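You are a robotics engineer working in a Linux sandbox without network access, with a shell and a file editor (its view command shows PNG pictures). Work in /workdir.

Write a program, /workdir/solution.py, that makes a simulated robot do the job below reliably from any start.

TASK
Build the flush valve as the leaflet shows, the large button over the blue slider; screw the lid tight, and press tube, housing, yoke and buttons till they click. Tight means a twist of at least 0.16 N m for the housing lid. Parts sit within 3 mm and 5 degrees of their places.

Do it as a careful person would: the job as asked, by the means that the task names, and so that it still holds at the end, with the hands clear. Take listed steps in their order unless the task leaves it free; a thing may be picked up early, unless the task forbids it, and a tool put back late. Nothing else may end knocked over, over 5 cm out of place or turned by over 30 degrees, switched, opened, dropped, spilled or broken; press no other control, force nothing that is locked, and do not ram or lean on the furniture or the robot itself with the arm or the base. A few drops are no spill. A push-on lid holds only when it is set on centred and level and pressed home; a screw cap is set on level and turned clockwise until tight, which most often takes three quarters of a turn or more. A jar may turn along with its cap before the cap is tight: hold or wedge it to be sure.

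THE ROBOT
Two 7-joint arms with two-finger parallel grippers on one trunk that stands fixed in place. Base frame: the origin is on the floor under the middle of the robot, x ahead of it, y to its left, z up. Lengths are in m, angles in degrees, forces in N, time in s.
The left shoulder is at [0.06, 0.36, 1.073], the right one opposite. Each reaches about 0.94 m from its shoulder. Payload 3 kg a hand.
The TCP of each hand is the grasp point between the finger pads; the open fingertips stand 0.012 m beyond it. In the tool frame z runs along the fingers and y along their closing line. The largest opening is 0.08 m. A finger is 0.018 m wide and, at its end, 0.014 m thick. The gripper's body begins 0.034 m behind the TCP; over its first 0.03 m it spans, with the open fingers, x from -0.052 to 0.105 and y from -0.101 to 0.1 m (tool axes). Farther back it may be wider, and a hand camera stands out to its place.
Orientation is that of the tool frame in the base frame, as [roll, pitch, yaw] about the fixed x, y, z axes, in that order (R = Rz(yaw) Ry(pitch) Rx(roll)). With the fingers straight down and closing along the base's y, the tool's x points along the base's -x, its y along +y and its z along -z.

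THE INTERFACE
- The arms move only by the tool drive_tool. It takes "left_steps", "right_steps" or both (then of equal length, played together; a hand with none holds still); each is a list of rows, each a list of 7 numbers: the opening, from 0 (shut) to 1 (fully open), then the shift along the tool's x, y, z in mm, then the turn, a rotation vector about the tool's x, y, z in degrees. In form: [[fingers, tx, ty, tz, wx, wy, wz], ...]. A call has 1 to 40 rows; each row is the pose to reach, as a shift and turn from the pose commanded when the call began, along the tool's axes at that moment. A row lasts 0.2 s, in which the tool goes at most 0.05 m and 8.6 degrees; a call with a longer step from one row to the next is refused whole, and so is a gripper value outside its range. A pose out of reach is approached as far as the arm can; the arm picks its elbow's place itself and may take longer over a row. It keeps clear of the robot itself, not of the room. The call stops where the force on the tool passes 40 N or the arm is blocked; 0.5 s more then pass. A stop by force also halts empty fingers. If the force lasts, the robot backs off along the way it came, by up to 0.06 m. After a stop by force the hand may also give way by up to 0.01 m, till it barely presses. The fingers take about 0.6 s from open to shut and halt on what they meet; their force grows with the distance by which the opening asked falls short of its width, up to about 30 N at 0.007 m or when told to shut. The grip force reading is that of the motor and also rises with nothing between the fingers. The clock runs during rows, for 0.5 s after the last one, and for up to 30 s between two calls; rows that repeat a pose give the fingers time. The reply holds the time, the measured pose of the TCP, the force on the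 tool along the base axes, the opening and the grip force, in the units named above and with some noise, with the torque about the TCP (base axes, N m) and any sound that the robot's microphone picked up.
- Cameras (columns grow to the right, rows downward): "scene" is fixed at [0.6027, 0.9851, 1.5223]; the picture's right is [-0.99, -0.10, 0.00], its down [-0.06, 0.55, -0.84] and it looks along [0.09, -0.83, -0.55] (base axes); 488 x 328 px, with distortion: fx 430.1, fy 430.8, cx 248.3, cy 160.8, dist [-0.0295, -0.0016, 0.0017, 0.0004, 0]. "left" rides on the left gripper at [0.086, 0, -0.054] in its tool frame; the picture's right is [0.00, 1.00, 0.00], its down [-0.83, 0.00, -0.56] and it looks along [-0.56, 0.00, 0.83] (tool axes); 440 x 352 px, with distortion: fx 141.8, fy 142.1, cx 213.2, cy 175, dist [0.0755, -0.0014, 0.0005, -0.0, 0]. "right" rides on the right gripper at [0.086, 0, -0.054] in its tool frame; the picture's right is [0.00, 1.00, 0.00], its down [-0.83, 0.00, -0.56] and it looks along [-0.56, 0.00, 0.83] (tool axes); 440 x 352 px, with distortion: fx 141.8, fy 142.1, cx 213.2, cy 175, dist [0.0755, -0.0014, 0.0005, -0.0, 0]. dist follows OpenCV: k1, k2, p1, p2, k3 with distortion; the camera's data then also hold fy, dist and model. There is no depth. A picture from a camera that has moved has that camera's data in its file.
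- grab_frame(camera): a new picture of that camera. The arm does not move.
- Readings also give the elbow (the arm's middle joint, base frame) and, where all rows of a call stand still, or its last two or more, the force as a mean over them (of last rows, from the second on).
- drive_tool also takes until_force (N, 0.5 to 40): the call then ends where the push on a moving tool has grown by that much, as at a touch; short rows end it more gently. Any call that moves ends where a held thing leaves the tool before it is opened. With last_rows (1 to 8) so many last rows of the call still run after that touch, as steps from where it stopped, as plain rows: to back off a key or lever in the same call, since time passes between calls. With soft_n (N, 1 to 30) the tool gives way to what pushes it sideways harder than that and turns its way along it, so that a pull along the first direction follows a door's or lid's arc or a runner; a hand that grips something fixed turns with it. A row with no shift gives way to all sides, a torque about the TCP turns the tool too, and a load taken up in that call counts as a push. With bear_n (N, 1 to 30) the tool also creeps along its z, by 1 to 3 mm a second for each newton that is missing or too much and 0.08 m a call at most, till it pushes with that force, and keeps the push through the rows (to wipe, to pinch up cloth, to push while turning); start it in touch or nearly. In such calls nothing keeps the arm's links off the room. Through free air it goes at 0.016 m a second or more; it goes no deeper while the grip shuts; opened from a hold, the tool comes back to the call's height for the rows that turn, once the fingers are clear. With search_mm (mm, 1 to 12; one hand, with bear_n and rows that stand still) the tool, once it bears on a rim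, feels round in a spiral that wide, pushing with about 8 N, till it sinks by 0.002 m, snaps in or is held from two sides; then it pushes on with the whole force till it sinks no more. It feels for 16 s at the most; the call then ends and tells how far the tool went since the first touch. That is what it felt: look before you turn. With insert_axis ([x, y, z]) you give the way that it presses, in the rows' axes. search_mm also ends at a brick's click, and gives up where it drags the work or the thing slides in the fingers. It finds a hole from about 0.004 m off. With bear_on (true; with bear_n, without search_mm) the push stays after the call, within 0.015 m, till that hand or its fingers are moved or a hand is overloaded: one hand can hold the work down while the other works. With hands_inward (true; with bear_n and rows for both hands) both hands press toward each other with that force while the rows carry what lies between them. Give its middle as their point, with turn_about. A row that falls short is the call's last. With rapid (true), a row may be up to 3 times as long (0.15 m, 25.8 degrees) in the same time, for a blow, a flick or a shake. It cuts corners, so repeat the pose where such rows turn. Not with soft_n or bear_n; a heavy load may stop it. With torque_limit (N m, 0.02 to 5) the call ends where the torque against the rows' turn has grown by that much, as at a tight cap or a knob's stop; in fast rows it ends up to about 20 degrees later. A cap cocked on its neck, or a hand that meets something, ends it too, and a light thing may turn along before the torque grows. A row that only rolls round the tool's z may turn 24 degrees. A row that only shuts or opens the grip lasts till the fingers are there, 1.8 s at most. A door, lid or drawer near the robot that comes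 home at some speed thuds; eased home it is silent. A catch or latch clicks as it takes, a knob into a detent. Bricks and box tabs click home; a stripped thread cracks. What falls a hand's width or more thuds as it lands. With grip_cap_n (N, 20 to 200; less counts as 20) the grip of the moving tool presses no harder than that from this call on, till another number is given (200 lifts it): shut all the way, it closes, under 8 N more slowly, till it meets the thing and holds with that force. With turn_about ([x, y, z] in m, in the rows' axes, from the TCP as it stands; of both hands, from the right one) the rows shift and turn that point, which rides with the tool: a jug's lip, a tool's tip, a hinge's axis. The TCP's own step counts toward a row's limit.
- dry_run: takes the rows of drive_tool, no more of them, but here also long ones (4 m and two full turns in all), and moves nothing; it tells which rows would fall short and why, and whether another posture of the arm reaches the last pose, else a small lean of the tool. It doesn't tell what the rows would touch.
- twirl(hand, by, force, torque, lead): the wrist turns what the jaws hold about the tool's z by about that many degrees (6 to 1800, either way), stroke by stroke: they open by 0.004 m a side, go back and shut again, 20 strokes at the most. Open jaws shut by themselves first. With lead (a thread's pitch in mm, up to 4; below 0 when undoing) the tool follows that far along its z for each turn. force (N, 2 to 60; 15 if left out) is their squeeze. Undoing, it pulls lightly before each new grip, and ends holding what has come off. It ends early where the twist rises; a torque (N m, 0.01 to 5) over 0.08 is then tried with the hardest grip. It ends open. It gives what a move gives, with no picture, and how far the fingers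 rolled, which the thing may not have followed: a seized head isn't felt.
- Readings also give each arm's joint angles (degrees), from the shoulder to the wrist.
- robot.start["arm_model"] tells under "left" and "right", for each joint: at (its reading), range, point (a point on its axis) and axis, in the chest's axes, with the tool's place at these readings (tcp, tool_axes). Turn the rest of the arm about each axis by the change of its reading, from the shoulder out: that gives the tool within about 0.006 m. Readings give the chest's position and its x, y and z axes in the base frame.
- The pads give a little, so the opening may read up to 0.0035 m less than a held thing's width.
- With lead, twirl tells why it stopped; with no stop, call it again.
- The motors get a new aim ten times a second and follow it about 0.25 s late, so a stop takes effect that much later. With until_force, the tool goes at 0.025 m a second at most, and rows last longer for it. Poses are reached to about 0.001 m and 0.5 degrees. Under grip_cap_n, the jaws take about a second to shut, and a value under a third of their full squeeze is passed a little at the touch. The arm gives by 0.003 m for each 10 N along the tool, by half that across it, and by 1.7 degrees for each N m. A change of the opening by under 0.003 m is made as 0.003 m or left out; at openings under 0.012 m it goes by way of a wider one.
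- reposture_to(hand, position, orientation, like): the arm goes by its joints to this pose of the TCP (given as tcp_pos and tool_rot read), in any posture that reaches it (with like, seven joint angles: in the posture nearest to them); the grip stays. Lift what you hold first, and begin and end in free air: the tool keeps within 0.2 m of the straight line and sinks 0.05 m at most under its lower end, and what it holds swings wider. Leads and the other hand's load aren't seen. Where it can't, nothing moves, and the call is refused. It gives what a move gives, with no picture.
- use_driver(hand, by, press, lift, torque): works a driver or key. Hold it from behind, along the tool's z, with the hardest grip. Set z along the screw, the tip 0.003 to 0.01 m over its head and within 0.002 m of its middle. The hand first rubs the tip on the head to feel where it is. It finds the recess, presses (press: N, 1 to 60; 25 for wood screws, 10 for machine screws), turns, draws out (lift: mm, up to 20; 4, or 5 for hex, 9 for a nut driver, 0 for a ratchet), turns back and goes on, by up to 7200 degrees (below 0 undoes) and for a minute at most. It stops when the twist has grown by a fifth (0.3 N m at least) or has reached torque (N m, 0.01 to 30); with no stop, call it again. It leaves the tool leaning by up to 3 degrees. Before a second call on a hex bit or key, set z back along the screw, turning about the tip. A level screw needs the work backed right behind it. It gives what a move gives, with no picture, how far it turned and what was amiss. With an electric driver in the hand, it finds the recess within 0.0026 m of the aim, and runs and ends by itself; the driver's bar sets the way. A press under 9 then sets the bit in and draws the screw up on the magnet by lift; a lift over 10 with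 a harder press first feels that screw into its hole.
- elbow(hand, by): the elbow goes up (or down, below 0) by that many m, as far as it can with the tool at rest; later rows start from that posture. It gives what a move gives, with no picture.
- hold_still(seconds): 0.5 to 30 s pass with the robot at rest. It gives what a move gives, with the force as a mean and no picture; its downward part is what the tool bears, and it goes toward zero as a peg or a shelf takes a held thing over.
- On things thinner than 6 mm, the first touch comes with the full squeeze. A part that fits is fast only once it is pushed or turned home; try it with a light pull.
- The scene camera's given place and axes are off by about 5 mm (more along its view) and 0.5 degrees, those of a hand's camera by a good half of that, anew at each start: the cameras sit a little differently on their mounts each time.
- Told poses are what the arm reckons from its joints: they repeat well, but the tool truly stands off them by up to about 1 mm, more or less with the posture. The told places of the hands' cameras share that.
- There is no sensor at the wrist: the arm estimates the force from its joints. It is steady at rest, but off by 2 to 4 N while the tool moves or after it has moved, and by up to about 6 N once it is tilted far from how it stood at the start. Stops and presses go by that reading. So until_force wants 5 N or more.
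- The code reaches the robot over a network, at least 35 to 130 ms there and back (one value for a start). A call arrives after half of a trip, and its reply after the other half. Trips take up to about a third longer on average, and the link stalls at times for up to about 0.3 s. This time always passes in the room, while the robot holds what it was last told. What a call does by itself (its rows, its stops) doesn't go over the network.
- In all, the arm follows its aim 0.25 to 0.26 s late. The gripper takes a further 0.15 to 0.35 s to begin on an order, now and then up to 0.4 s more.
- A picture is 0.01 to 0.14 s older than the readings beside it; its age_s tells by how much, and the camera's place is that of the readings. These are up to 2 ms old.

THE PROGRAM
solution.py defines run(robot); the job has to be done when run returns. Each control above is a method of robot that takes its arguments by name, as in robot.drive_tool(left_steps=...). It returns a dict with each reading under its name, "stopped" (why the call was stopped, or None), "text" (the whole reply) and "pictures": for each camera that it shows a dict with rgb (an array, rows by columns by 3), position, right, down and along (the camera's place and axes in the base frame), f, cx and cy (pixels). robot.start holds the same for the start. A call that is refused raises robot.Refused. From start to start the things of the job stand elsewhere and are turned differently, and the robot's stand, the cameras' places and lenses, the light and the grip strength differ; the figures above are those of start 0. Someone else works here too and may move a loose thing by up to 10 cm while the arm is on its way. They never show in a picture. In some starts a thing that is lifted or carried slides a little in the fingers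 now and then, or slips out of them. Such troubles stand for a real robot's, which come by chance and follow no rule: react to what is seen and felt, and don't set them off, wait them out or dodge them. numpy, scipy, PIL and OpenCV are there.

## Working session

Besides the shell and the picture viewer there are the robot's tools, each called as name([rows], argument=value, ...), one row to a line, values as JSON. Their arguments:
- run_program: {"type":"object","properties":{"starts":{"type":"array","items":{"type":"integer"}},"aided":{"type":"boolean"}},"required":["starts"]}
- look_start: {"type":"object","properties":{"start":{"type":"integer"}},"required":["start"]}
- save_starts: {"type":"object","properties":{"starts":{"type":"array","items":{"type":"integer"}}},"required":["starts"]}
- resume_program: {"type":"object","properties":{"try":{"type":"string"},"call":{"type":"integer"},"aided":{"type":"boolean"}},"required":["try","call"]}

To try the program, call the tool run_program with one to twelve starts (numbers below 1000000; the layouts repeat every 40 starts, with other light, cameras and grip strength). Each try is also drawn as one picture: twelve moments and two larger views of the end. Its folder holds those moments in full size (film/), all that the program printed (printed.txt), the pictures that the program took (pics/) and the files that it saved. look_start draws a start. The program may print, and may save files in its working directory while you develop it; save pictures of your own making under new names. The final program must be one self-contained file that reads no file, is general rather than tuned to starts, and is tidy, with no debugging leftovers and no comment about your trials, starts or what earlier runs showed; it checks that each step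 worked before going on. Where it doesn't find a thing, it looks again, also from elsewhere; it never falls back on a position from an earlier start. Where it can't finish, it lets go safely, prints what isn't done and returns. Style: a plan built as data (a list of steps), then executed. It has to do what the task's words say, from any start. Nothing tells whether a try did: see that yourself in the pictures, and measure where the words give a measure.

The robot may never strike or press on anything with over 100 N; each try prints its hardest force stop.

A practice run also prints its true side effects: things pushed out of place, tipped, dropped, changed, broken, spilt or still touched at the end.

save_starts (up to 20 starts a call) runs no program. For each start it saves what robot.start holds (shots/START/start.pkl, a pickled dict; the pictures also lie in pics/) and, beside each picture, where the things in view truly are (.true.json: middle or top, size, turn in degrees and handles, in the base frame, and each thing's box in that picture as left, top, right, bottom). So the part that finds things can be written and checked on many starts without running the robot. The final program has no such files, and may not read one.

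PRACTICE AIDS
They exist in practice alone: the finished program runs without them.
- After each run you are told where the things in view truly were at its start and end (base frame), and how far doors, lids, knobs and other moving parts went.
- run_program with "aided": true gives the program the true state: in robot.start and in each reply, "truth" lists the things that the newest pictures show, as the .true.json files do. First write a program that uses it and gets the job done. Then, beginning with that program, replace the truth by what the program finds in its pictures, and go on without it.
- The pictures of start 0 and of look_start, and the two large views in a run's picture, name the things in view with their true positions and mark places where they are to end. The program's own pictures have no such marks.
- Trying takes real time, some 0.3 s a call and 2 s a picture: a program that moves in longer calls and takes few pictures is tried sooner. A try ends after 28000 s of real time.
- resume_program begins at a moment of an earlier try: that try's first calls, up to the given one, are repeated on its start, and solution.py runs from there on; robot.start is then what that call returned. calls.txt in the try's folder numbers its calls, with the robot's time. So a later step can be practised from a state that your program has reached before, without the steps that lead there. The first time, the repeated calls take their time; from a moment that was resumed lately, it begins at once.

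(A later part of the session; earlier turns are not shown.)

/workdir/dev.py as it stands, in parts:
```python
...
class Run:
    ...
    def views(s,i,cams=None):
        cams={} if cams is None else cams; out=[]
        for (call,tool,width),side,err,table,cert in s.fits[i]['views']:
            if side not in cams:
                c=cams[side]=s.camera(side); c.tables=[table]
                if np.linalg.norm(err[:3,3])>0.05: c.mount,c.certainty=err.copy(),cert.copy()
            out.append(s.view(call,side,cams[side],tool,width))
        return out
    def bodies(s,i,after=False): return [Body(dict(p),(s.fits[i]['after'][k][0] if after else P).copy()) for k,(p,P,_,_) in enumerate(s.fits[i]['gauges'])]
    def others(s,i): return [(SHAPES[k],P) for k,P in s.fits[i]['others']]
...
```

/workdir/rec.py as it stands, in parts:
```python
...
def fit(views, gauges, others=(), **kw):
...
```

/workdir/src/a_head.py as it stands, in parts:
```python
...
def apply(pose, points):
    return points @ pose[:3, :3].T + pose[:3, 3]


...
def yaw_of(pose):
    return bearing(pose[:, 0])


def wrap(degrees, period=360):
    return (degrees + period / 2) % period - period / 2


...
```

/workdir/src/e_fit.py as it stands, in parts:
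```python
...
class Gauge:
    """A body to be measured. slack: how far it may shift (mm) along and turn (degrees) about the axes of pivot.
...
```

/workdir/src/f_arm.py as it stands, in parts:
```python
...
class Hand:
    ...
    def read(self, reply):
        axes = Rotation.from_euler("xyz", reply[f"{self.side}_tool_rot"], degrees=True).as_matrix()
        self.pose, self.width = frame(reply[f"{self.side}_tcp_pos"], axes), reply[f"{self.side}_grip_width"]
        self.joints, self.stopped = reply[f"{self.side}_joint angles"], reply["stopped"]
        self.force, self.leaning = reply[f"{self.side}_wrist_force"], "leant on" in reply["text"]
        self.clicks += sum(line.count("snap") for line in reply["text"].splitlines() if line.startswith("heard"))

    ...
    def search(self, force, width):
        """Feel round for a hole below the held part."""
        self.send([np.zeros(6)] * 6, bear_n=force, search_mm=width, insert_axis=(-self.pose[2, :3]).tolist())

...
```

```bash
cd /workdir && awk '/^TAKE housing/{f=1} /^TAKE lid/{if(f)exit} f' runs/032_start100/trace.txt | cut -c1-220 | head -120
```

```text
TAKE housing right cost 0.4 lean 0 cpu21
   #108 t201 r n21  p[0.7153, 0.0646, 0.9098] F[1.1, -1.9, 0.0] Tz-0.07 w0.0716 q55,-2,2,67,-45  
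  fit57 v109x1 housing at[0.7157, 0.0642, 0.74] -103.0 t0 moved[-0.0, -0.6, 0.0][0.0, 0.0, -0.0] sc0.78 err[-0.3, -0.8, -0.4] yaw0 tilt0 best0 of[78, 55]
  fit59 v109x1 housing at[0.7157, 0.0642, 0.74] -102.9 t0 moved[-0.0, 0.0, 0.0][0.0, 0.0, 0.0] sc0.78 err[-0.3, -0.8, -0.4] yaw0 tilt0 
   #110 t203 r n8  p[0.7162, 0.0636, 0.8541] F[-0.2, 0.4, 1.3] Tz-0.1 w0.0716 q60,-1,2,63,-45  
  fit60 v111x1 housing at[0.7158, 0.0641, 0.74] -103.1 t0 moved[0.1, -0.1, 0.0][0.0, 0.0, -0.1] sc0.73 err[-0.2, -0.9, -0.4] yaw-0 tilt0 best0 of[73, 50]
  fit62 v111x1 housing at[0.7158, 0.0641, 0.74] -103.1 t0 moved[-0.0, 0.0, 0.0][0.0, 0.0, 0.0] sc0.73 err[-0.2, -0.9, -0.4] yaw-0 tilt0 
   #112 t204 r n3  p[0.7152, 0.0642, 0.854] F[0.8, -0.4, 1.3] Tz-0.07 w0.0716 q59,-2,1,63,-45  
   #113 t207 r n11 {'until_force': 8} p[0.7154, 0.0642, 0.8126] F[-0.1, -0.9, 1.8] Tz-0.17 w0.0716 q63,-1,1,60,-45  
   #114 t209 r n1  p[0.7153, 0.0641, 0.8125] F[-0.4, -0.4, 1.6] Tz-0.16 w0.0576 q63,-1,1,60,-45  
  fit63 v115x1 housing at[0.7151, 0.0638, 0.7401] -102.9 t0 moved[-0.4, -0.4, 0.1][-0.1, -0.0, -0.0] sc0.69 err[0.1, -1.1, -0.3] yaw0 tilt0 
   #116 t211 r n6  p[0.7154, 0.0647, 0.8422] F[0.5, -0.2, -0.2] Tz-0.12 w0.0576 q60,-1,1,62,-44  
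INSERT housing  cpu22
   #117 t215 r n16  p[0.7137, -0.0856, 0.9808] F[-0.3, -0.8, 0.4] Tz-0.04 w0.0574 q33,2,-1,62,-92  
  fit64 v118x1 housing at[0.7138, -0.0864, 0.9072] -64.9 t0 moved[0.2, -0.3, -1.2][0.1, 0.1, 0.0] sc0.50 err[0.8, -1.4, 0.9] yaw5 tilt1 best0 of[50, 53, 46, 48, 24, 23, 26, 25, 30, 26, 27, 24, 25, 26, 24]
  fit79 v118x1 seat..float at[0.715, -0.0851, 0.796] -107.9 t0 moved[0.4, 0.2, 0.0][0.0, 0.0, 1.6] sc0.78 err[0.0, -0.1, -0.5] yaw21 tilt0 
   #119 t217 r n5  p[0.7136, -0.0857, 0.954] F[0.0, -0.5, -0.4] Tz0.04 w0.0574 q35,2,-2,59,-91  
   #120 t219 r n5  p[0.7146, -0.0857, 0.9549] F[-1.0, 1.1, 1.4] Tz-0.07 w0.0574 q35,2,-2,60,-91  
   #121 t220 r n5  p[0.7141, -0.0851, 0.9543] F[-0.4, 0.2, -0.2] Tz-0.12 w0.0574 q35,2,-2,60,-91  
   #122 t229 r n40 {'until_force': 7} p[0.714, -0.0845, 0.875] F[-0.2, 0.4, 1.2] Tz-0.07 w0.0574 q41,2,-2,52,-91  
   #123 t232 r n15 {'until_force': 7} p[0.7145, -0.0852, 0.8573] F[-1.0, 0.2, 0.3] Tz0.01 w0.0574 q43,1,-1,50,-92  S 12 touch was asked; the commanded pose now lies on the row
   #124 t233 r n7 {'until_force': 7} p[0.7144, -0.0853, 0.8571] F[0.0, -0.2, 1.1] Tz-0.12 w0.0574 q43,1,-1,50,-92  S 4 touch was asked; the commanded pose now lies on the row'
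   #125 t234 r n3  p[0.7141, -0.0858, 0.8602] F[-0.3, 0.0, -0.1] Tz-0.03 w0.0574 q42,1,-1,50,-92  
   #126 t235 r n3  p[0.7157, -0.0852, 0.8601] F[-0.3, -0.5, -0.3] Tz0.02 w0.0574 q43,1,-1,50,-92  
   #127 t237 r n5  p[0.7155, -0.0848, 0.8603] F[-0.4, 0.4, -0.5] Tz-0.04 w0.0574 q43,1,-2,50,-91  
   #128 t238 r n5  p[0.715, -0.0856, 0.8599] F[-1.0, 0.0, 0.5] Tz-0.18 w0.0574 q43,1,-1,51,-92  
   #129 t240 r n5  p[0.7149, -0.0854, 0.8604] F[-0.2, 0.3, 0.8] Tz-0.06 w0.0574 q42,1,-1,50,-92  
   #130 t242 r n8 {'until_force': 7} p[0.7162, -0.085, 0.857] F[0.2, -0.3, 1.3] Tz-0.16 w0.0574 q43,1,-1,50,-92  S 5 touch was asked; the commanded pose now lies on the row'
   #131 t243 r n7 {'until_force': 7} p[0.7155, -0.0855, 0.8569] F[-0.2, 0.4, 0.2] Tz-0.19 w0.0574 q43,1,-1,50,-92  S 4 touch was asked; the commanded pose now lies on the row'
   #132 t244 r n3  p[0.7151, -0.0852, 0.86] F[-0.8, -0.1, -1.7] Tz-0.15 w0.0574 q43,1,-1,50,-92  
   #133 t245 r n3  p[0.7131, -0.085, 0.8596] F[0.7, 0.1, -0.1] Tz-0.14 w0.0574 q42,2,-1,50,-91  
   #134 t247 r n5  p[0.7122, -0.0845, 0.8602] F[0.1, -0.3, 0.5] Tz-0.02 w0.0574 q42,1,-2,50,-91  
   #135 t248 r n5  p[0.7127, -0.086, 0.86] F[-0.5, 0.3, 0.2] Tz-0.05 w0.0574 q42,2,-2,50,-91  
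   #136 t250 r n5  p[0.7124, -0.0854, 0.8597] F[0.5, 0.5, -0.2] Tz-0.22 w0.0574 q42,2,-2,50,-91  
   #137 t251 r n8 {'until_force': 7} p[0.7127, -0.0854, 0.8576] F[1.2, 0.4, 1.6] Tz-0.18 w0.0574 q42,2,-2,50,-91  S 5 touch was asked; the commanded pose now lies on the row'
   #138 t253 r n7 {'until_force': 7} p[0.7128, -0.0852, 0.8575] F[1.2, 0.9, 1.8] Tz-0.21 w0.0574 q43,2,-2,50,-91  S 4 touch was asked; the commanded pose now lies on the row'
   #139 t254 r n3  p[0.7125, -0.0853, 0.8604] F[0.7, 0.9, -1.1] Tz-0.31 w0.0574 q42,2,-2,50,-91  
   #140 t255 r n3  p[0.7149, -0.084, 0.8601] F[-0.5, 0.1, -0.5] Tz-0.19 w0.0574 q43,2,-2,50,-91  
   #141 t257 r n8 {'until_force': 7} p[0.7154, -0.0846, 0.8569] F[-0.3, -0.6, 0.2] Tz-0.14 w0.0574 q43,2,-2,50,-91  S 5 touch was asked; the commanded pose now lies on the row'
   #142 t258 r n7 {'until_force': 7} p[0.7155, -0.0847, 0.8567] F[-0.3, 0.0, 0.0] Tz-0.14 w0.0574 q43,2,-2,50,-91  S 4 touch was asked; the commanded pose now lies on the row'
   #143 t259 r n3  p[0.7153, -0.0838, 0.8594] F[0.4, -0.3, -0.5] Tz-0.23 w0.0574 q43,2,-2,50,-91  
   #144 t260 r n3  p[0.7136, -0.0871, 0.8597] F[1.3, -0.3, -1.4] Tz-0.22 w0.0574 q42,2,-2,50,-91  
   #145 t262 r n5  p[0.7129, -0.0869, 0.8598] F[-1.0, 0.5, -0.3] Tz-0.18 w0.0574 q42,2,-2,50,-91  
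   #146 t263 r n5  p[0.7135, -0.0855, 0.8596] F[0.3, 0.8, -0.7] Tz-0.22 w0.0574 q42,2,-2,50,-91  
   #147 t265 r n5  p[0.7133, -0.0868, 0.8599] F[0.0, -0.8, -0.2] Tz-0.19 w0.0574 q42,2,-2,50,-91  
   #148 t266 r n8 {'until_force': 7} p[0.7136, -0.0865, 0.8577] F[0.0, 0.2, 1.2] Tz-0.14 w0.0574 q42,2,-2,50,-91  S 5 touch was asked; the commanded pose now lies on the row'
   #149 t268 r n7 {'until_force': 7} p[0.7133, -0.0865, 0.8577] F[0.2, 0.5, 0.7] Tz-0.24 w0.0574 q42,2,-2,50,-91  S 4 touch was asked; the commanded pose now lies on the row'
   #150 t269 r n3  p[0.7132, -0.087, 0.8606] F[-0.2, 0.1, -1.9] Tz-0.23 w0.0568 q42,2,-2,50,-91  
   #151 t270 r n3  p[0.7135, -0.0849, 0.8601] F[0.0, -1.5, -1.2] Tz-0.27 w0.0568 q42,2,-2,50,-91  
   #152 t272 r n5  p[0.7128, -0.0835, 0.8609] F[0.2, 0.3, 0.3] Tz-0.1 w0.0568 q42,2,-3,50,-90  
   #153 t273 r n5  p[0.7131, -0.0844, 0.8605] F[0.3, 0.3, 0.3] Tz-0.25 w0.0568 q42,3,-2,50,-91  
   #154 t275 r n8 {'until_force': 7} p[0.7134, -0.0842, 0.8576] F[0.4, 0.5, 0.6] Tz-0.15 w0.0568 q43,3,-2,50,-91  S 5 touch was asked; the commanded pose now lies on the row'
   #155 t276 r n7 {'until_force': 7} p[0.7133, -0.0843, 0.8578] F[-0.1, 0.0, 1.4] Tz-0.19 w0.0568 q43,3,-2,50,-91  S 4 touch was asked; the commanded pose now lies on the row'
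   #156 t277 r n3  p[0.7132, -0.0844, 0.8604] F[0.8, 0.2, -1.2] Tz-0.16 w0.0568 q42,3,-2,50,-91  
   #157 t278 r n3  p[0.715, -0.086, 0.8609] F[-0.2, 0.2, -1.5] Tz-0.2 w0.0568 q42,3,-2,50,-91  
   #158 t280 r n5  p[0.7143, -0.0863, 0.8608] F[-0.7, 0.1, -0.1] Tz-0.1 w0.0568 q42,2,-3,51,-90  
   #159 t282 r n5  p[0.7145, -0.0868, 0.8607] F[-0.1, -0.2, -0.8] Tz-0.02 w0.0568 q43,3,-3,51,-91  
   #160 t283 r n5  p[0.7152, -0.0859, 0.861] F[-1.1, -0.3, 0.9] Tz-0.18 w0.0568 q42,3,-3,50,-91  
   #161 t285 r n9 {'until_force': 7} p[0.7155, -0.0857, 0.8574] F[2.0, -1.1, 0.9] Tz-0.11 w0.0568 q43,3,-3,50,-91  S 5 touch was asked; the commanded pose now lies on the row'
   #162 t286 r n7 {'until_force': 7} p[0.715, -0.0858, 0.857] F[0.7, -0.2, 0.6] Tz-0.09 w0.0568 q43,3,-3,49,-91  S 4 touch was asked; the commanded pose now lies on the row'
   #163 t287 r n3  p[0.7147, -0.0857, 0.8599] F[0.6, 0.3, -1.2] Tz-0.09 w0.0568 q42,3,-3,50,-91  
   #164 t288 r n3  p[0.714, -0.0862, 0.8596] F[1.0, 0.0, -1.6] Tz-0.12 w0.0568 q42,3,-3,50,-91  
   #165 t290 r n5  p[0.7141, -0.0847, 0.8607] F[-0.4, 0.0, -0.1] Tz-0.18 w0.0568 q42,3,-3,50,-91  
   #166 t291 r n5  p[0.7139, -0.0852, 0.8595] F[0.3, 0.5, 0.3] Tz-0.13 w0.0568 q43,3,-3,50,-90  
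   #167 t308 r n6 {'bear_n': 8, 'search_mm': 4} p[0.7148, -0.0851, 0.8539] F[1.0, 3.0, 8.1] Tz-0.21 w0.0566 q43,4,-4,49,-91 ['the right tool went since the first touch: [0.0004, -0.0003, -0.0035]'] 
   #168 t310 r n4 {'until_force': 7} p[0.715, -0.0855, 0.854] F[0.4, 1.6, 2.6] Tz-0.23 w0.0566 q43,4,-4,49,-90  S 4 touch was asked; the commanded pose now lies on the row'
   #169 t315 r n32 {'until_force': 30} p[0.7155, -0.086, 0.8525] F[0.7, 0.7, 3.1] Tz-0.27 w0.0568 q44,4,-4,50,-90  S 20 touch was asked; the commanded pose now lies on the row
   #170 t319 r n30 {'until_force': 30} p[0.7154, -0.087, 0.8521] F[0.9, 0.0, 3.8] Tz-0.18 w0.0568 q44,4,-4,50,-90  S 19 touch was asked; the commanded pose now lies on the row
   #171 t324 r n30 {'until_force': 38} p[0.7165, -0.0867, 0.8489] F[1.2, 0.8, 4.9] Tz-0.12 w0.0568 q44,5,-4,49,-90  S 22 the force on the tool passed its limit at 40 N (the rea
   #172 t329 r n27 {'until_force': 38} p[0.7169, -0.0864, 0.8468] F[0.6, 0.5, -0.4] Tz-0.04 w0.0568 q44,5,-5,50,-90  S 22 touch was asked; the commanded pose now lies on the row
   #173 t334 r n25 {'until_force': 38} p[0.7172, -0.0864, 0.8448] F[-0.7, -0.3, 4.8] Tz-0.14 w0.0568 q45,5,-5,49,-90  S 25 touch was asked; the commanded pose now lies on the row
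   #174 t340 r n23 {'until_force': 38} p[0.7182, -0.0857, 0.8402] F[-3.7, -1.7, 31.5] Tz-0.14 w0.0568 q45,5,-5,49,-90  
   #175 t342 r n18 {'until_force': 38} p[0.7187, -0.0854, 0.8402] F[-1.5, -1.1, 7.4] Tz-0.08 w0.0568 q45,5,-5,49,-90  S 8 the force on the tool passed its limit at 42 N (the read
   #176 t344 r n1  p[0.7187, -0.0853, 0.8401] F[0.8, -0.4, 4.9] Tz-0.08 w0.065 q45,5,-5,49,-90  
   #177 t346 r n7  p[0.7186, -0.0856, 0.8805] F[1.6, -0.3, -0.9] Tz-0.06 w0.065 q42,6,-5,53,-90  
VERIFY housing cpu23
   #178 t350 r n16  p[0.7143, -0.0864, 0.9034] F[0.1, -0.1, 0.1] Tz-0.07 w0.065 q40,20,-16,55,-156  
   #180 t352 r n8  p[0.7146, -0.0868, 0.9038] F[0.7, -0.6, 0.1] Tz-0.2 w0.065 q39,-2,2,54,-46  
   #182 t354 r n8  p[0.7142, -0.0863, 0.903] F[0.3, -0.4, -0.8] Tz-0.11 w0.065 q41,-23,18,55,65  
  fit80 v183x3 seat..housing at[0.7127, -0.0838, 0.774] -70.3 t0 moved[-1.4, 2.3, 0.0][0.0, 0.0, -5.4] sc0.31 err[-4.3, -1.8, -5.3] yaw7 tilt7 
  fit81 v183x3 seat..float at[0.7117, -0.0811, 0.796] -114.2 t0 moved[-1.6, 1.9, 0.0][0.0, 0.0, 0.7] sc0.56 err[-0.3, -1.1, -0.5] yaw10 tilt0 
  fit81 v183x3 housing at[0.7116, -0.0828, 0.7742] -71.0 t2 moved[-1.0, 1.0, 0.2][-0.9, 1.8, -0.7] sc0.32 err[-4.2, -1.9, -5.2] yaw6 tilt7 
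  cam [2.8, 1.9, -1.6] [-0.04, 0.18, 0.18]
!!MISHAP the housing does not sit in its place
RELOCATE housing cpu24
SEEK    cpu24
   #184 t357 r n10  p[0.7132, -0.084, 0.9608] F[0.5, -1.8, 0.1] Tz-0.12 w0.065 q37,-26,18,62,80  
   #186 t359 r n7  p[0.7132, -0.084, 0.9608] F[0.4, -0.6, 1.0] Tz-0.15 w0.065 q35,-11,8,60,-4  
   #188 t361 r n7  p[0.7135, -0.0841, 0.961] F[-0.1, -0.8, 0.0] Tz0.01 w0.065 q35,2,-2,61,-89  
   #190 t363 r n7  p[0.7133, -0.0842, 0.9611] F[0.7, 0.0, -0.1] Tz-0.08 w0.065 q36,19,-12,62,-173  
  fit268 v191x4 housing at[0.7131, -0.0778, 0.7793] -76.5 t7 moved[2.0, 4.1, -2.7][-2.7, 6.5, -6.7] sc0.76 err[-0.4, 0.0, -0.4] yaw1 tilt7 best18 of[18, 20, 21, 22, 16, 15, 20, 18, 29, 28, 28, 30, 16, 16, 36, 4, 38, 47, 
SEEK    cpu54
   #192 t396 r n8  p[0.7163, -0.0817, 0.9105] F[0.4, -1.1, 1.0] Tz-0.06 w0.065 q40,18,-14,56,-172  
   #194 t398 r n7  p[0.7163, -0.0818, 0.9111] F[0.8, 0.3, 1.0] Tz-0.21 w0.065 q39,2,-1,56,-89  
   #196 t400 r n7  p[0.7162, -0.0818, 0.9103] F[0.2, -0.1, 0.3] Tz-0.01 w0.065 q40,-15,11,56,-6  
   #198 t402 r n7  p[0.7163, -0.082, 0.91] F[0.3, 0.3, 0.5] Tz-0.24 w0.065 q43,-30,24,58,77  
  fit474 v199x4 housing at[0.713, -0.0776, 0.7793] -76.8 t7 moved[-0.1, 0.2, 0.0][0.0, 0.0, -0.3] sc0.71 err[-0.6, 0.2, -0.4] yaw0 tilt7 best14 of[16, 18, 18, 21, 21, 21, 19, 19, 22, 24, 25, 26, 17, 17, 70, 9, 29, 37, 32
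TAKE housing right cost 0.8 lean 0 cpu83
   #200 t433 r n9  p[0.719, -0.0841, 0.9516] F[-0.9, 0.4, 0.2] Tz-0.1 w0.073 q41,-33,23,63,87  
  fit502 v201x1 housing at[0.713, -0.0771, 0.7793] -76.6 t7 moved[0.0, 0.5, 0.0][-0.0, -0.0, 0.2] sc0.77 err[-0.6, 0.7, -0.4] yaw0 tilt7 best0 of[76, 23]
  fit504 v201x1 housing at[0.713, -0.0771, 0.7793] -76.7 t7 moved[-0.0, -0.0, 0.0][0.0, 0.0, -0.0] sc0.77 err[-0.6, 0.7, -0.4] yaw0 tilt7 
   #202 t435 r n8  p[0.7185, -0.0837, 0.896] F[-0.1, -0.9, 0.1] Tz-0.14 w0.073 q45,-30,25,58,86  
  fit505 v203x1 housing at[0.713, -0.0769, 0.7793] -76.4 t7 moved[0.0, 0.2, 0.0][-0.0, -0.0, 0.3] sc0.76 err[-0.5, 0.9, -0.4] yaw1 tilt7 best0 of[76, 17]
  fit507 v203x1 housing at[0.713, -0.0769, 0.7793] -76.4 t7 moved[-0.0, 0.0, 0.0][0.0, 0.0, -0.0] sc0.77 err[-0.5, 1.0, -0.4] yaw1 tilt7 
   #204 t436 r n3  p[0.7186, -0.0839, 0.8961] F[0.4, -0.4, 0.4] Tz-0.16 w0.073 q45,-30,25,57,85  
   #205 t439 r n12 {'until_force': 8} p[0.7188, -0.084, 0.8506] F[0.5, -0.2, 1.8] Tz-0.04 w0.073 q49,-28,27,54,85  
   #206 t441 r n1  p[0.7183, -0.084, 0.8509] F[-0.1, 0.1, 2.5] Tz-0.06 w0.058 q48,-28,27,53,85  
  fit508 v207x1 housing at[0.7127, -0.0767, 0.7798] -76.4 t7 moved[0.2, 0.3, 0.6][0.1, 0.2, 0.0] sc0.69 err[0.3, 1.0, 0.1] yaw1 tilt7 
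   #208 t443 r n6  p[0.7178, -0.0841, 0.8806] F[0.3, -0.9, -1.4] Tz-0.23 w0.058 q46,-29,25,56,85  
INSERT housing  cpu83
   #209 t446 r n11  p[0.7116, -0.0821, 0.9809] F[1.3, 0.3, -0.5] Tz-0.23 w0.058 q36,-35,16,59,85  
  fit509 v210x1 housing at[0.7118, -0.0815, 0.9093] -69.7 t0 moved[-0.0, 0.1, 0.1][-0.1, 0.1, -0.0] sc0.71 err[-0.2, 0.4, -0.0] yaw0 tilt0 best0 of[71, 60, 36, 32, 29, 29, 28, 27, 26, 27, 25, 25, 24, 23, 27]
  fit524 v210x1 seat..float at[0.7114, -0.0809, 0.796] -114.3 t0 moved[-0.2, 0.2, 0.0][0.0, 0.0, -0.2] sc0.73 err[-0.6, -0.9, -0.5] yaw10 tilt0 
   #211 t448 r n5  p[0.711, -0.0823, 0.9525] F[0.2, -1.2, -0.4] Tz0.02 w0.058 q38,-34,16,56,84  
   #212 t456 r n40 {'until_force': 7} p[0.7107, -0.0824, 0.8717] F[0.5, 0.1, 0.9] Tz-0.08 w0.058 q45,-31,19,48,84  
   #213 t460 r n15 {'until_force': 7} p[0.7114, -0.0822, 0.8468] F[0.1, -0.5, 1.1] Tz-0.14 w0.058 q48,-31,21,46,82  S 15 touch was asked; the commanded pose now lies on the row
   #214 t462 r n3 {'until_force': 7} p[0.7113, -0.0822, 0.8468] F[-0.4, -0.5, 1.4] Tz-0.19 w0.058 q48,-31,21,46,82  S 3 touch was asked; the commanded pose now lies on the row'
   #215 t466 r n27 {'until_force': 30} p[0.7114, -0.0817, 0.845] F[0.7, -0.6, 1.2] Tz-0.17 w0.058 q48,-31,21,46,83 ['heard: snap'] S 19 touch was asked; the commanded pose now lies on the row
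   #216 t467 r n1  p[0.7115, -0.0817, 0.8437] F[1.2, 0.3, 0.9] Tz-0.13 w0.0659 q48,-30,21,46,83  
   #217 t469 r n7  p[0.7119, -0.0813, 0.8886] F[0.8, -0.1, 0.3] Tz-0.18 w0.0659 q44,-32,19,50,83  
```

```bash
cd /workdir && for d in runs/02[0-9]_* runs/03*; do [ -f $d/trace.txt ] && grep "^  fit0 v" $d/trace.txt | grep "x12" | awk -v d=$d '{for(i=1;i<=NF;i++) if($i ~ /^sc0/){s=substr($i,3); if(s<0.62) print d, $3,$4, s, $(i+1),$(i+2),$(i+3),$(i+4)}}'; done | sort -u -k2 | sort -k1 | cut -c1-120 | head -60; awk '/^INSERT post #2/{f=1} /^VERIFY post #2/{if(f)exit} f' runs/032_start101/trace.txt | cut -c1-200 | head; grep -n "search_mm\|passed its limit\|!!" runs/032_start101/trace.txt runs/032_start97/trace.txt runs/032_start98/trace.txt | cut -c1-240
```

```text
runs/031_start95 large button 0.29 err[-1.0, 0.5, -0.0] yaw-85
runs/032_start105 large button 0.44 err[-63.4, -109.9, -0.0] yaw-55
runs/032_start105 small button 0.39 err[68.1, 114.9, -0.0] yaw55
INSERT post #2  cpu53
   #300 t581 r n26  p[0.658, -0.0623, 0.9153] F[-0.6, 1.0, -1.5] Tz-0.03 w0.0072 q37,23,-12,64,-155  
  fit187 v301x1 post #2 at[0.6579, -0.0624, 0.8366] 8.7 t0 moved[-0.4, -0.1, -0.3][-0.0, 0.2, 0.0] sc0.89 err[6.1, 0.6, -1.5] yaw-1 tilt1 best0 of[88, 82, 82, 82, 82, 82, 82]
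  fit194 v301x1 seat..post #1 at[0.7388, -0.0494, 0.804] -80.0 t0 moved[0.1, -0.2, 0.0][0.0, 0.0, 0.4] sc0.69 err[-0.2, -0.4, -0.1] yaw1 tilt0 
   #302 t583 r n4  p[0.6579, -0.0623, 0.9042] F[0.5, 1.1, 0.3] Tz0.23 w0.0072 q38,23,-13,62,-156  
   #303 t585 r n13 {'until_force': 7} p[0.6582, -0.0616, 0.8959] F[-0.3, 1.6, -0.1] Tz0.0 w0.0072 q38,23,-13,61,-155  S 8 touch was asked; the commanded pose now lies on the row'
   #304 t586 r n9 {'until_force': 7} p[0.6586, -0.0619, 0.8959] F[-0.7, -0.2, 0.5] Tz0.0 w0.0072 q38,23,-14,61,-155  S 4 touch was asked; the commanded pose now lies on the row'
   #305 t587 r n3  p[0.6584, -0.0619, 0.8991] F[0.6, 0.7, 0.2] Tz-0.07 w0.0072 q38,23,-13,61,-155  
   #306 t588 r n3  p[0.659, -0.0627, 0.8988] F[0.4, 1.2, -1.0] Tz-0.15 w0.0072 q38,23,-13,62,-155  
   #307 t590 r n5  p[0.6602, -0.0622, 0.8995] F[-0.3, 0.6, -0.7] Tz-0.03 w0.0072 q38,23,-13,62,-155  
runs/032_start101/trace.txt:354:   #297 t573 r n1  p[0.8576, -0.2587, 0.8259] F[0.2, -0.1, 2.5] Tz0.03 w0.0072 q67,3,6,60,-67  S 1 the force on the tool passed its limit at 55 N (the read
runs/032_start101/trace.txt:402:   #343 t645 r n6 {'bear_n': 8, 'search_mm': 4} p[0.6616, -0.0641, 0.8817] F[-0.2, 1.5, -0.4] Tz0.0 w0.0072 q40,24,-15,61,-154 ['the right tool went since the first touch: [0.0028, -0.0024, -0.014]'] S 6 it s
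runs/032_start97/trace.txt:165:   #136 t254 r n27 {'until_force': 30} p[0.7406, -0.0424, 0.8412] F[0.1, -0.8, 2.9] Tz0.18 w0.057 q49,-11,4,40,33 ['heard: snap'] S 24 the force on the tool passed its limit at 41 N (the rea
runs/032_start98/trace.txt:173:   #144 t285 r n26 {'until_force': 30} p[0.7332, -0.0395, 0.8465] F[-1.2, 0.6, 3.1] Tz-0.01 w0.057 q51,-4,3,54,82 ['heard: snap'] S 19 the force on the tool passed its limit at 41 N (the rea
```

```bash
cd /workdir && sed -n 335,415p runs/032_start101/trace.txt | grep -v "n5  p\|n3  p" | cut -c1-230; grep "^  fit0 v" runs/031_start95/trace.txt | cut -c1-170
```

```text
   #281 t547 r n2 {'until_force': 7} p[0.7379, -0.0498, 0.8743] F[-0.4, 0.6, 6.0] Tz0.09 w0.0072 q42,-11,5,30,14  
   #282 t549 r n1  p[0.7378, -0.0498, 0.8743] F[0.1, 0.0, -1.4] Tz-0.03 w0.0144 q42,-11,5,30,14  
   #283 t551 r n6  p[0.7376, -0.0503, 0.9032] F[-0.2, 0.1, -0.6] Tz-0.18 w0.0144 q39,-12,4,34,15  
VERIFY post #1 cpu52
   #285 t556 r n16  p[0.6982, -0.0561, 0.9142] F[-0.1, 1.1, -1.6] Tz-0.03 w0.0144 q39,-20,15,56,66  
   #287 t558 r n8  p[0.6983, -0.0563, 0.9142] F[0.1, 1.4, -1.3] Tz-0.13 w0.0144 q37,0,-0,55,-45  
   #289 t560 r n8  p[0.6983, -0.0564, 0.9137] F[-0.2, 0.5, -0.4] Tz-0.09 w0.0144 q39,21,-16,56,-156  
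  fit182 v290x3 seat..post #1 at[0.739, -0.0494, 0.804] -80.7 t0 moved[0.1, 0.5, 0.0][0.0, 0.0, 0.3] sc0.77 err[0.0, -0.4, -0.1] yaw0 tilt0 
  fit183 v290x3 seat..lid at[0.6985, -0.056, 0.8525] 159.0 t0 moved[0.0, -0.1, 0.0][0.0, 0.0, -0.4] sc0.78 err[0.5, 0.0, -0.1] yaw-7 tilt0 
  fit183 v290x3 post #1 at[0.7387, -0.0494, 0.8034] -80.4 t0 moved[-0.3, -0.0, -0.6][-0.4, -0.1, 0.3] sc0.90 err[-0.0, -0.3, -0.7] yaw1 tilt0 
  cam [-3.4, -2.8, 3.7] [-0.33, 0.17, -0.06]
TAKE post #2 right cost 1.6 lean 8 cpu53
   #291 t566 r n23  p[0.8564, -0.2588, 0.908] F[-0.3, 0.1, -0.8] Tz-0.12 w0.0213 q60,2,6,67,-68  
  fit184 v292x1 stand..post #2 at[0.8563, -0.2588, 0.748] -109.8 t0 moved[1.0, -0.8, 0.0][0.0, 0.0, -1.3] sc0.82 err[0.3, -0.8, -0.1] yaw-2 tilt0 
   #293 t569 r n8  p[0.8564, -0.2588, 0.8525] F[0.2, 1.3, -1.2] Tz-0.12 w0.0213 q64,2,6,62,-67  
  fit185 v294x1 stand..post #2 at[0.8565, -0.2588, 0.748] -109.7 t0 moved[0.1, -0.0, 0.0][0.0, 0.0, 0.1] sc0.83 err[0.5, -0.8, -0.1] yaw-2 tilt0 
   #296 t572 r n9 {'until_force': 8} p[0.8562, -0.2591, 0.8173] F[0.3, 0.1, -1.0] Tz0.11 w0.0213 q67,2,6,60,-67  
   #297 t573 r n1  p[0.8576, -0.2587, 0.8259] F[0.2, -0.1, 2.5] Tz0.03 w0.0072 q67,3,6,60,-67  S 1 the force on the tool passed its limit at 55 N (the read
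  fit186 v298x1 post #2 at[0.8575, -0.2591, 0.7475] -109.8 t0 moved[-0.1, 0.1, -0.5][-0.0, 0.0, 0.0] sc0.78 err[-1.5, -6.1, -0.6] yaw-1 tilt1 
   #299 t575 r n6  p[0.858, -0.2585, 0.855] F[0.9, 0.4, -1.0] Tz-0.22 w0.0072 q64,3,6,62,-67  
INSERT post #2  cpu53
   #300 t581 r n26  p[0.658, -0.0623, 0.9153] F[-0.6, 1.0, -1.5] Tz-0.03 w0.0072 q37,23,-12,64,-155  
  fit187 v301x1 post #2 at[0.6579, -0.0624, 0.8366] 8.7 t0 moved[-0.4, -0.1, -0.3][-0.0, 0.2, 0.0] sc0.89 err[6.1, 0.6, -1.5] yaw-1 tilt1 best0 of[88, 82, 82, 82, 82, 82, 82]
  fit194 v301x1 seat..post #1 at[0.7388, -0.0494, 0.804] -80.0 t0 moved[0.1, -0.2, 0.0][0.0, 0.0, 0.4] sc0.69 err[-0.2, -0.4, -0.1] yaw1 tilt0 
   #302 t583 r n4  p[0.6579, -0.0623, 0.9042] F[0.5, 1.1, 0.3] Tz0.23 w0.0072 q38,23,-13,62,-156  
   #303 t585 r n13 {'until_force': 7} p[0.6582, -0.0616, 0.8959] F[-0.3, 1.6, -0.1] Tz0.0 w0.0072 q38,23,-13,61,-155  S 8 touch was asked; the commanded pose now lies on the row'
   #304 t586 r n9 {'until_force': 7} p[0.6586, -0.0619, 0.8959] F[-0.7, -0.2, 0.5] Tz0.0 w0.0072 q38,23,-14,61,-155  S 4 touch was asked; the commanded pose now lies on the row'
   #310 t595 r n10 {'until_force': 7} p[0.6596, -0.0625, 0.8958] F[0.1, 0.0, 0.1] Tz0.06 w0.0072 q39,23,-13,62,-155  S 5 touch was asked; the commanded pose now lies on the row'
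   #311 t596 r n9 {'until_force': 7} p[0.6597, -0.0624, 0.8958] F[0.0, 0.7, -1.1] Tz0.0 w0.0072 q39,23,-14,62,-155  S 4 touch was asked; the commanded pose now lies on the row'
   #317 t604 r n10 {'until_force': 7} p[0.6573, -0.062, 0.8961] F[-0.4, 1.4, -0.9] Tz-0.03 w0.0072 q38,24,-14,61,-155  S 5 touch was asked; the commanded pose now lies on the row'
   #318 t606 r n9 {'until_force': 7} p[0.6575, -0.062, 0.8961] F[0.1, 1.3, -0.1] Tz-0.02 w0.0072 q39,24,-14,62,-155  S 3 touch was asked; the commanded pose now lies on the row'
   #323 t613 r n10 {'until_force': 7} p[0.6592, -0.0615, 0.896] F[-1.0, 1.1, -0.4] Tz-0.08 w0.0072 q39,24,-14,62,-155  S 5 touch was asked; the commanded pose now lies on the row'
   #324 t614 r n9 {'until_force': 7} p[0.6593, -0.0615, 0.896] F[-0.7, 0.5, -0.2] Tz-0.02 w0.0072 q39,24,-14,62,-155  S 4 touch was asked; the commanded pose now lies on the row'
   #328 t619 r n10 {'until_force': 7} p[0.6578, -0.0634, 0.8958] F[-1.0, 0.8, -1.6] Tz0.08 w0.0072 q39,24,-14,62,-155  S 5 touch was asked; the commanded pose now lies on the row'
   #329 t621 r n9 {'until_force': 7} p[0.6581, -0.0634, 0.8958] F[-0.1, 1.2, -0.6] Tz0.02 w0.0072 q39,24,-14,62,-155  S 4 touch was asked; the commanded pose now lies on the row'
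   #333 t626 r n10 {'until_force': 7} p[0.6576, -0.061, 0.8958] F[-0.6, 0.1, -0.1] Tz0.12 w0.0072 q39,24,-14,62,-155  S 5 touch was asked; the commanded pose now lies on the row'
   #334 t627 r n9 {'until_force': 7} p[0.6577, -0.061, 0.8958] F[0.4, 0.0, 0.2] Tz0.07 w0.0072 q39,24,-14,62,-155  S 4 touch was asked; the commanded pose now lies on the row'
   #338 t633 r n10 {'until_force': 7} p[0.659, -0.0634, 0.8959] F[0.3, 2.1, 0.1] Tz0.01 w0.0072 q39,24,-14,61,-155  S 5 touch was asked; the commanded pose now lies on the row'
   #339 t634 r n9 {'until_force': 7} p[0.6592, -0.0634, 0.8959] F[-0.4, 1.9, 0.0] Tz-0.02 w0.0072 q39,24,-14,61,-155  S 4 touch was asked; the commanded pose now lies on the row'
   #343 t645 r n6 {'bear_n': 8, 'search_mm': 4} p[0.6616, -0.0641, 0.8817] F[-0.2, 1.5, -0.4] Tz0.0 w0.0072 q40,24,-15,61,-154 ['the right tool went since the first touch: [0.0028, -0.0024, -0.014]'] S 6 it sank and bears again, o
   #344 t646 r n1  p[0.6616, -0.0641, 0.8817] F[-0.2, 1.4, -0.6] Tz0.03 w0.0152 q40,24,-15,61,-154  
VERIFY post #2 cpu54
   #346 t650 r n8  p[0.6988, -0.0564, 0.9136] F[-0.1, 0.5, -0.4] Tz-0.09 w0.0152 q40,23,-18,57,-155  
   #348 t652 r n8  p[0.6991, -0.0566, 0.9132] F[-1.0, 0.9, -1.3] Tz-0.01 w0.0152 q38,4,-3,55,-44  
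   #350 t654 r n8  p[0.6995, -0.0563, 0.9137] F[-0.3, 0.7, -1.6] Tz0.02 w0.0152 q39,-18,14,56,67  
  fit195 v351x3 seat..post #2 at[0.6554, -0.0651, 0.804] 10.3 t0 moved[-3.2, -1.7, 0.0][0.0, 0.0, 1.4] sc0.77 err[0.4, -0.1, -0.1] yaw1 tilt0 
  fit196 v351x3 seat..post #1 at[0.7357, -0.05, 0.804] -78.9 t0 moved[0.3, 0.0, 0.0][0.0, 0.0, 0.1] sc0.77 err[-0.3, -0.0, -0.1] yaw1 tilt0 
  fit196 v351x3 post #2 at[0.6549, -0.0652, 0.8034] 9.6 t0 moved[-0.5, -0.1, -0.6][-0.2, 0.0, -0.7] sc0.98 err[-0.0, -0.1, -0.7] yaw1 tilt0 
  cam [-3.4, -2.7, 3.6] [-0.33, 0.18, -0.06]
TAKE blue slider right cost 1.3 lean 0 cpu55
   #352 t660 r n19  p[0.6816, -0.2234, 0.9143] F[-0.3, 1.6, -0.4] Tz-0.14 w0.0403 q26,-0,0,47,-63  
   #353 t662 r n8  p[0.681, -0.2455, 0.8434] F[-1.3, 0.1, -0.7] Tz-0.02 w0.0403 q32,2,-1,39,-79  
  fit0 v28x12 stand..post #2 at[0.7794, -0.3712, 0.748] -102.4 t0 moved[1.9, -0.5, 0.0][0.0, 0.0, -0.4] sc0.78 err[-0.6, 0.8, -0.1] yaw-0 tilt0 
  fit0 v28x12 seat at[0.7379, -0.047, 0.74] -82.7 t0 moved[-0.1, 1.0, 0.0][0.0, 0.0, 2.3] sc0.72 err[-0.1, 0.0, 0.2] yaw21 tilt0 
  fit0 v28x12 housing at[0.7315, 0.0972, 0.74] -69.2 t0 moved[1.5, 1.2, 0.0][0.0, 0.0, 0.8] sc0.81 err[-0.5, 0.2, -0.4] yaw-0 tilt0 
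  fit0 v28x12 yoke at[0.5781, -0.4112, 0.74] -86.8 t0 moved[0.1, -1.2, 0.0][0.0, 0.0, -2.8] sc0.70 err[0.1, 0.8, 0.4] yaw0 tilt0 
  fit0 v28x12 lid at[0.6953, 0.28, 0.74] -90.0 t0 moved[-2.7, 2.0, 0.0][0.0, 0.0, 0.0] sc0.78 err[0.3, -0.0, -0.6] yaw21 tilt0 
  fit0 v28x12 float at[0.6291, 0.1555, 0.74] -90.0 t0 moved[-2.9, -0.5, 0.0][0.0, 0.0, 0.0] sc0.94 err[0.1, -0.5, -0.5] yaw2 tilt0 
  fit0 v28x12 seal at[0.6262, -0.0477, 0.74] -90.0 t0 moved[0.2, 2.3, 0.0][0.0, 0.0, 0.0] sc0.88 err[-0.8, 0.3, -0.5] yaw35 tilt0 
  fit0 v28x12 blue slider at[0.6542, -0.1554, 0.74] -126.7 t0 moved[-3.8, 2.6, 0.0][0.0, 0.0, 23.3] sc0.85 err[-0.8, 0.6, -0.2] yaw-1 tilt0 
  fit0 v28x12 green slider at[0.6512, -0.3058, 0.74] -67.6 t0 moved[-0.8, -1.8, 0.0][0.0, 0.0, 7.4] sc0.94 err[0.2, 1.2, -0.2] yaw-1 tilt0 
  fit0 v28x12 large button at[0.733, -0.1905, 0.74] -179.0 t0 moved[-1.0, -2.5, 0.0][0.0, 0.0, -14.0] sc0.29 err[-1.0, 0.5, -0.0] yaw-85 tilt0 
  fit0 v28x12 small button at[0.8084, -0.1688, 0.74] -125.0 t0 moved[0.4, -6.8, 0.0][0.0, 0.0, -5.0] sc0.89 err[-0.6, 0.2, -0.0] yaw-0 tilt0 
```

```bash
cd /workdir && cat > t18.py <<'EOF'
from dev import *
import re
for d in sorted(glob.glob('runs/032_*'))+sorted(glob.glob('runs/029_*')):
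    r=Run(os.path.basename(d)); L_=open(d+'/trace.txt').read().split('\n')
    for k,l in enumerate(L_):
        if l.startswith('INSERT housing'):
            i=int(re.search(r'fit(\d+)',next(x for x in L_[k:] if x.startswith('  fit'))).group(1))
            f=r.fits[i]; t=f['truth']['housing'][0]; out=[]
            for sz in (0,1,2,4):
                v=r.views(i); b=r.bodies(i)[0]
                g=Gauge(b,(0.7,0.2,1,0.2,1,sz),v[0].tool); fit(v,[g],r.others(i),reaches=(3,2,1.5,1.5))
                c=apply(g.body.pose,Z*0.0893/2)
                out.append(f"{wrap(yaw_of(g.body.pose)-t['yaw'],180):5.1f} {np.round((c-t['centre'])*1000,1)} {g.score:.2f}")
            print(d[5:],' | '.join(out)); break
EOF
python3 t18.py; grep -l "seat is not where" runs/02*/printed.txt runs/03*/printed.txt | while read f; do echo $f $(grep "seat" $f); done
```

```text
032_start100   5.1 [ 0.8 -1.4  0.9] 0.50 |   4.9 [ 0.8 -1.4  0.9] 0.51 |   4.6 [ 0.8 -1.5  0.9] 0.50 |   4.5 [ 0.8 -1.4  0.9] 0.51
032_start101  -0.1 [ 0.2 -0.  -1.2] 0.56 |  -0.1 [ 0.2 -0.  -1.2] 0.56 |  -0.2 [ 0.2 -0.  -1.2] 0.56 |  -0.1 [ 0.2 -0.  -1.2] 0.56
032_start102   0.2 [ 0.4 -0.2 -0.1] 0.56 |   0.5 [ 0.3 -0.2 -0.1] 0.56 |   0.6 [ 0.4 -0.2 -0.1] 0.56 |   0.6 [ 0.3 -0.2 -0.1] 0.56
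032_start103   0.2 [0.2 0.8 0.4] 0.60 |   0.5 [0.2 0.8 0.5] 0.61 |   0.5 [0.2 0.8 0.5] 0.61 |   0.5 [0.2 0.8 0.5] 0.61
032_start104   0.1 [-0.5  0.5  0.3] 0.57 |   0.7 [-0.6  0.5  0.3] 0.58 |   0.8 [-0.5  0.5  0.3] 0.57 |   0.8 [-0.5  0.5  0.3] 0.57
032_start105  -0.8 [ 0.3 -0.3 -0.7] 0.66 |  -0.5 [ 0.2 -0.4 -0.6] 0.66 |  -0.5 [ 0.2 -0.4 -0.6] 0.66 |  -0.4 [ 0.2 -0.3 -0.7] 0.66
032_start106   0.9 [-0.5  0.1  0. ] 0.65 |   0.7 [-0.5  0.1  0. ] 0.65 |   0.7 [-0.5  0.  -0. ] 0.65 |   0.7 [-0.5  0.   0. ] 0.65
032_start107  -0.2 [-0.2  0.6 -0.2] 0.58 |  -0.3 [-0.2  0.6 -0.2] 0.58 |  -0.2 [-0.2  0.6 -0.2] 0.58 |  -0.2 [-0.2  0.6 -0.2] 0.58
032_start108   0.4 [-0.8 -0.1 -0.7] 0.64 |   0.8 [-0.8 -0.1 -0.7] 0.63 |   0.9 [-0.8 -0.1 -0.6] 0.62 |   0.9 [-0.9 -0.1 -0.6] 0.62
032_start97   0.4 [ 0.1 -0.3 -0.8] 0.66 |   0.5 [ 0.1 -0.3 -0.8] 0.66 |   0.5 [ 0.1 -0.3 -0.8] 0.66 |   0.5 [ 0.1 -0.3 -0.8] 0.67
032_start98   0.3 [-0.3  1.2 -0.8] 0.65 |   0.2 [-0.3  1.3 -0.8] 0.64 |   0.1 [-0.3  1.2 -0.8] 0.64 |   0.1 [-0.3  1.2 -0.8] 0.64
032_start99  -0.2 [-0.1 -0.7 -0.4] 0.57 |  -0.1 [-0.1 -0.7 -0.4] 0.57 |  -0.1 [-0.1 -0.7 -0.4] 0.56 |  -0.0 [-0.1 -0.7 -0.4] 0.56
029_start77   0.2 [ 0.6  0.5 -0.4] 0.52 |   0.6 [ 0.5  0.5 -0.3] 0.51 |   0.6 [ 0.5  0.5 -0.2] 0.51 |   0.7 [ 0.6  0.5 -0.3] 0.52
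029_start78  -0.1 [ 0.8 -0.4 -1.4] 0.57 |  -0.3 [ 0.8 -0.4 -1.4] 0.57 |  -0.4 [ 0.8 -0.4 -1.4] 0.57 |  -0.4 [ 0.8 -0.4 -1.4] 0.57
029_start79   0.2 [ 1.6 -0.5 -0.9] 0.52 |   0.7 [ 1.6 -0.5 -0.9] 0.54 |   0.8 [ 1.5 -0.5 -0.9] 0.53 |   0.8 [ 1.5 -0.5 -0.9] 0.53
029_start84   0.1 [-0.2 -0.4 -0.5] 0.58 |   0.6 [-0.3 -0.3 -0.5] 0.59 |   0.7 [-0.3 -0.3 -0.5] 0.59 |   0.6 [-0.3 -0.3 -0.5] 0.59
029_start85  -0.0 [-0.4  0.8 -0.3] 0.59 |   0.1 [-0.4  0.8 -0.3] 0.59 |   0.1 [-0.4  0.8 -0.3] 0.58 |   0.1 [-0.4  0.8 -0.3] 0.58
029_start86   0.7 [ 0.3 -0.5  0. ] 0.52 |   0.6 [ 0.3 -0.5 -0. ] 0.51 |   0.5 [ 0.3 -0.5  0. ] 0.51 |   0.5 [ 0.3 -0.5 -0. ] 0.51
029_start87   0.3 [-0.  -0.4 -0.4] 0.47 |  -0.1 [-0.1 -0.3 -0.4] 0.47 |  -0.2 [-0.2 -0.3 -0.4] 0.48 |  -0.2 [-0.2 -0.3 -0.4] 0.49
029_start88  -0.3 [ 1.3  0.1 -0.3] 0.53 |  -0.3 [ 1.3  0.2 -0.3] 0.52 |  -0.3 [ 1.3  0.2 -0.3] 0.52 |  -0.3 [ 1.3  0.2 -0.3] 0.52
029_start89  -0.2 [ 0.1 -0.1 -0.5] 0.63 |   0.0 [ 0.  -0.1 -0.5] 0.62 |   0.1 [ 0.  -0.1 -0.5] 0.62 |   0.1 [ 0.  -0.1 -0.5] 0.63
029_start90  -0.3 [-0.6  0.2 -0.1] 0.81 |  -0.3 [-0.6  0.2 -0.1] 0.80 |  -0.3 [-0.6  0.2 -0.1] 0.81 |  -0.3 [-0.6  0.2 -0.1] 0.81
029_start91   0.7 [-0.4  0.4 -0.7] 0.61 |   0.8 [-0.4  0.4 -0.7] 0.62 |   0.8 [-0.4  0.4 -0.7] 0.62 |   0.8 [-0.4  0.4 -0.7] 0.61
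029_start92  -0.8 [-0.8 -0.6 -0.5] 0.67 |  -0.9 [-0.8 -0.6 -0.5] 0.67 |  -0.9 [-0.8 -0.6 -0.5] 0.67 |  -0.9 [-0.8 -0.6 -0.5] 0.67
runs/022_start53/printed.txt install: the seat is not where it was install: the seat is not where it was install: the seat was not found install: the seat was not found install: the seat was not found install: the seat was not found install: the seat was not found install: the seat was not found install: the seat was not found
runs/026_start58/printed.txt inspect: the seat is not where it was
runs/029_start85/printed.txt inspect: the seat is not where it was
runs/029_start88/printed.txt inspect: the seat is not where it was
runs/032_start105/printed.txt inspect: the seat is not where it was
```

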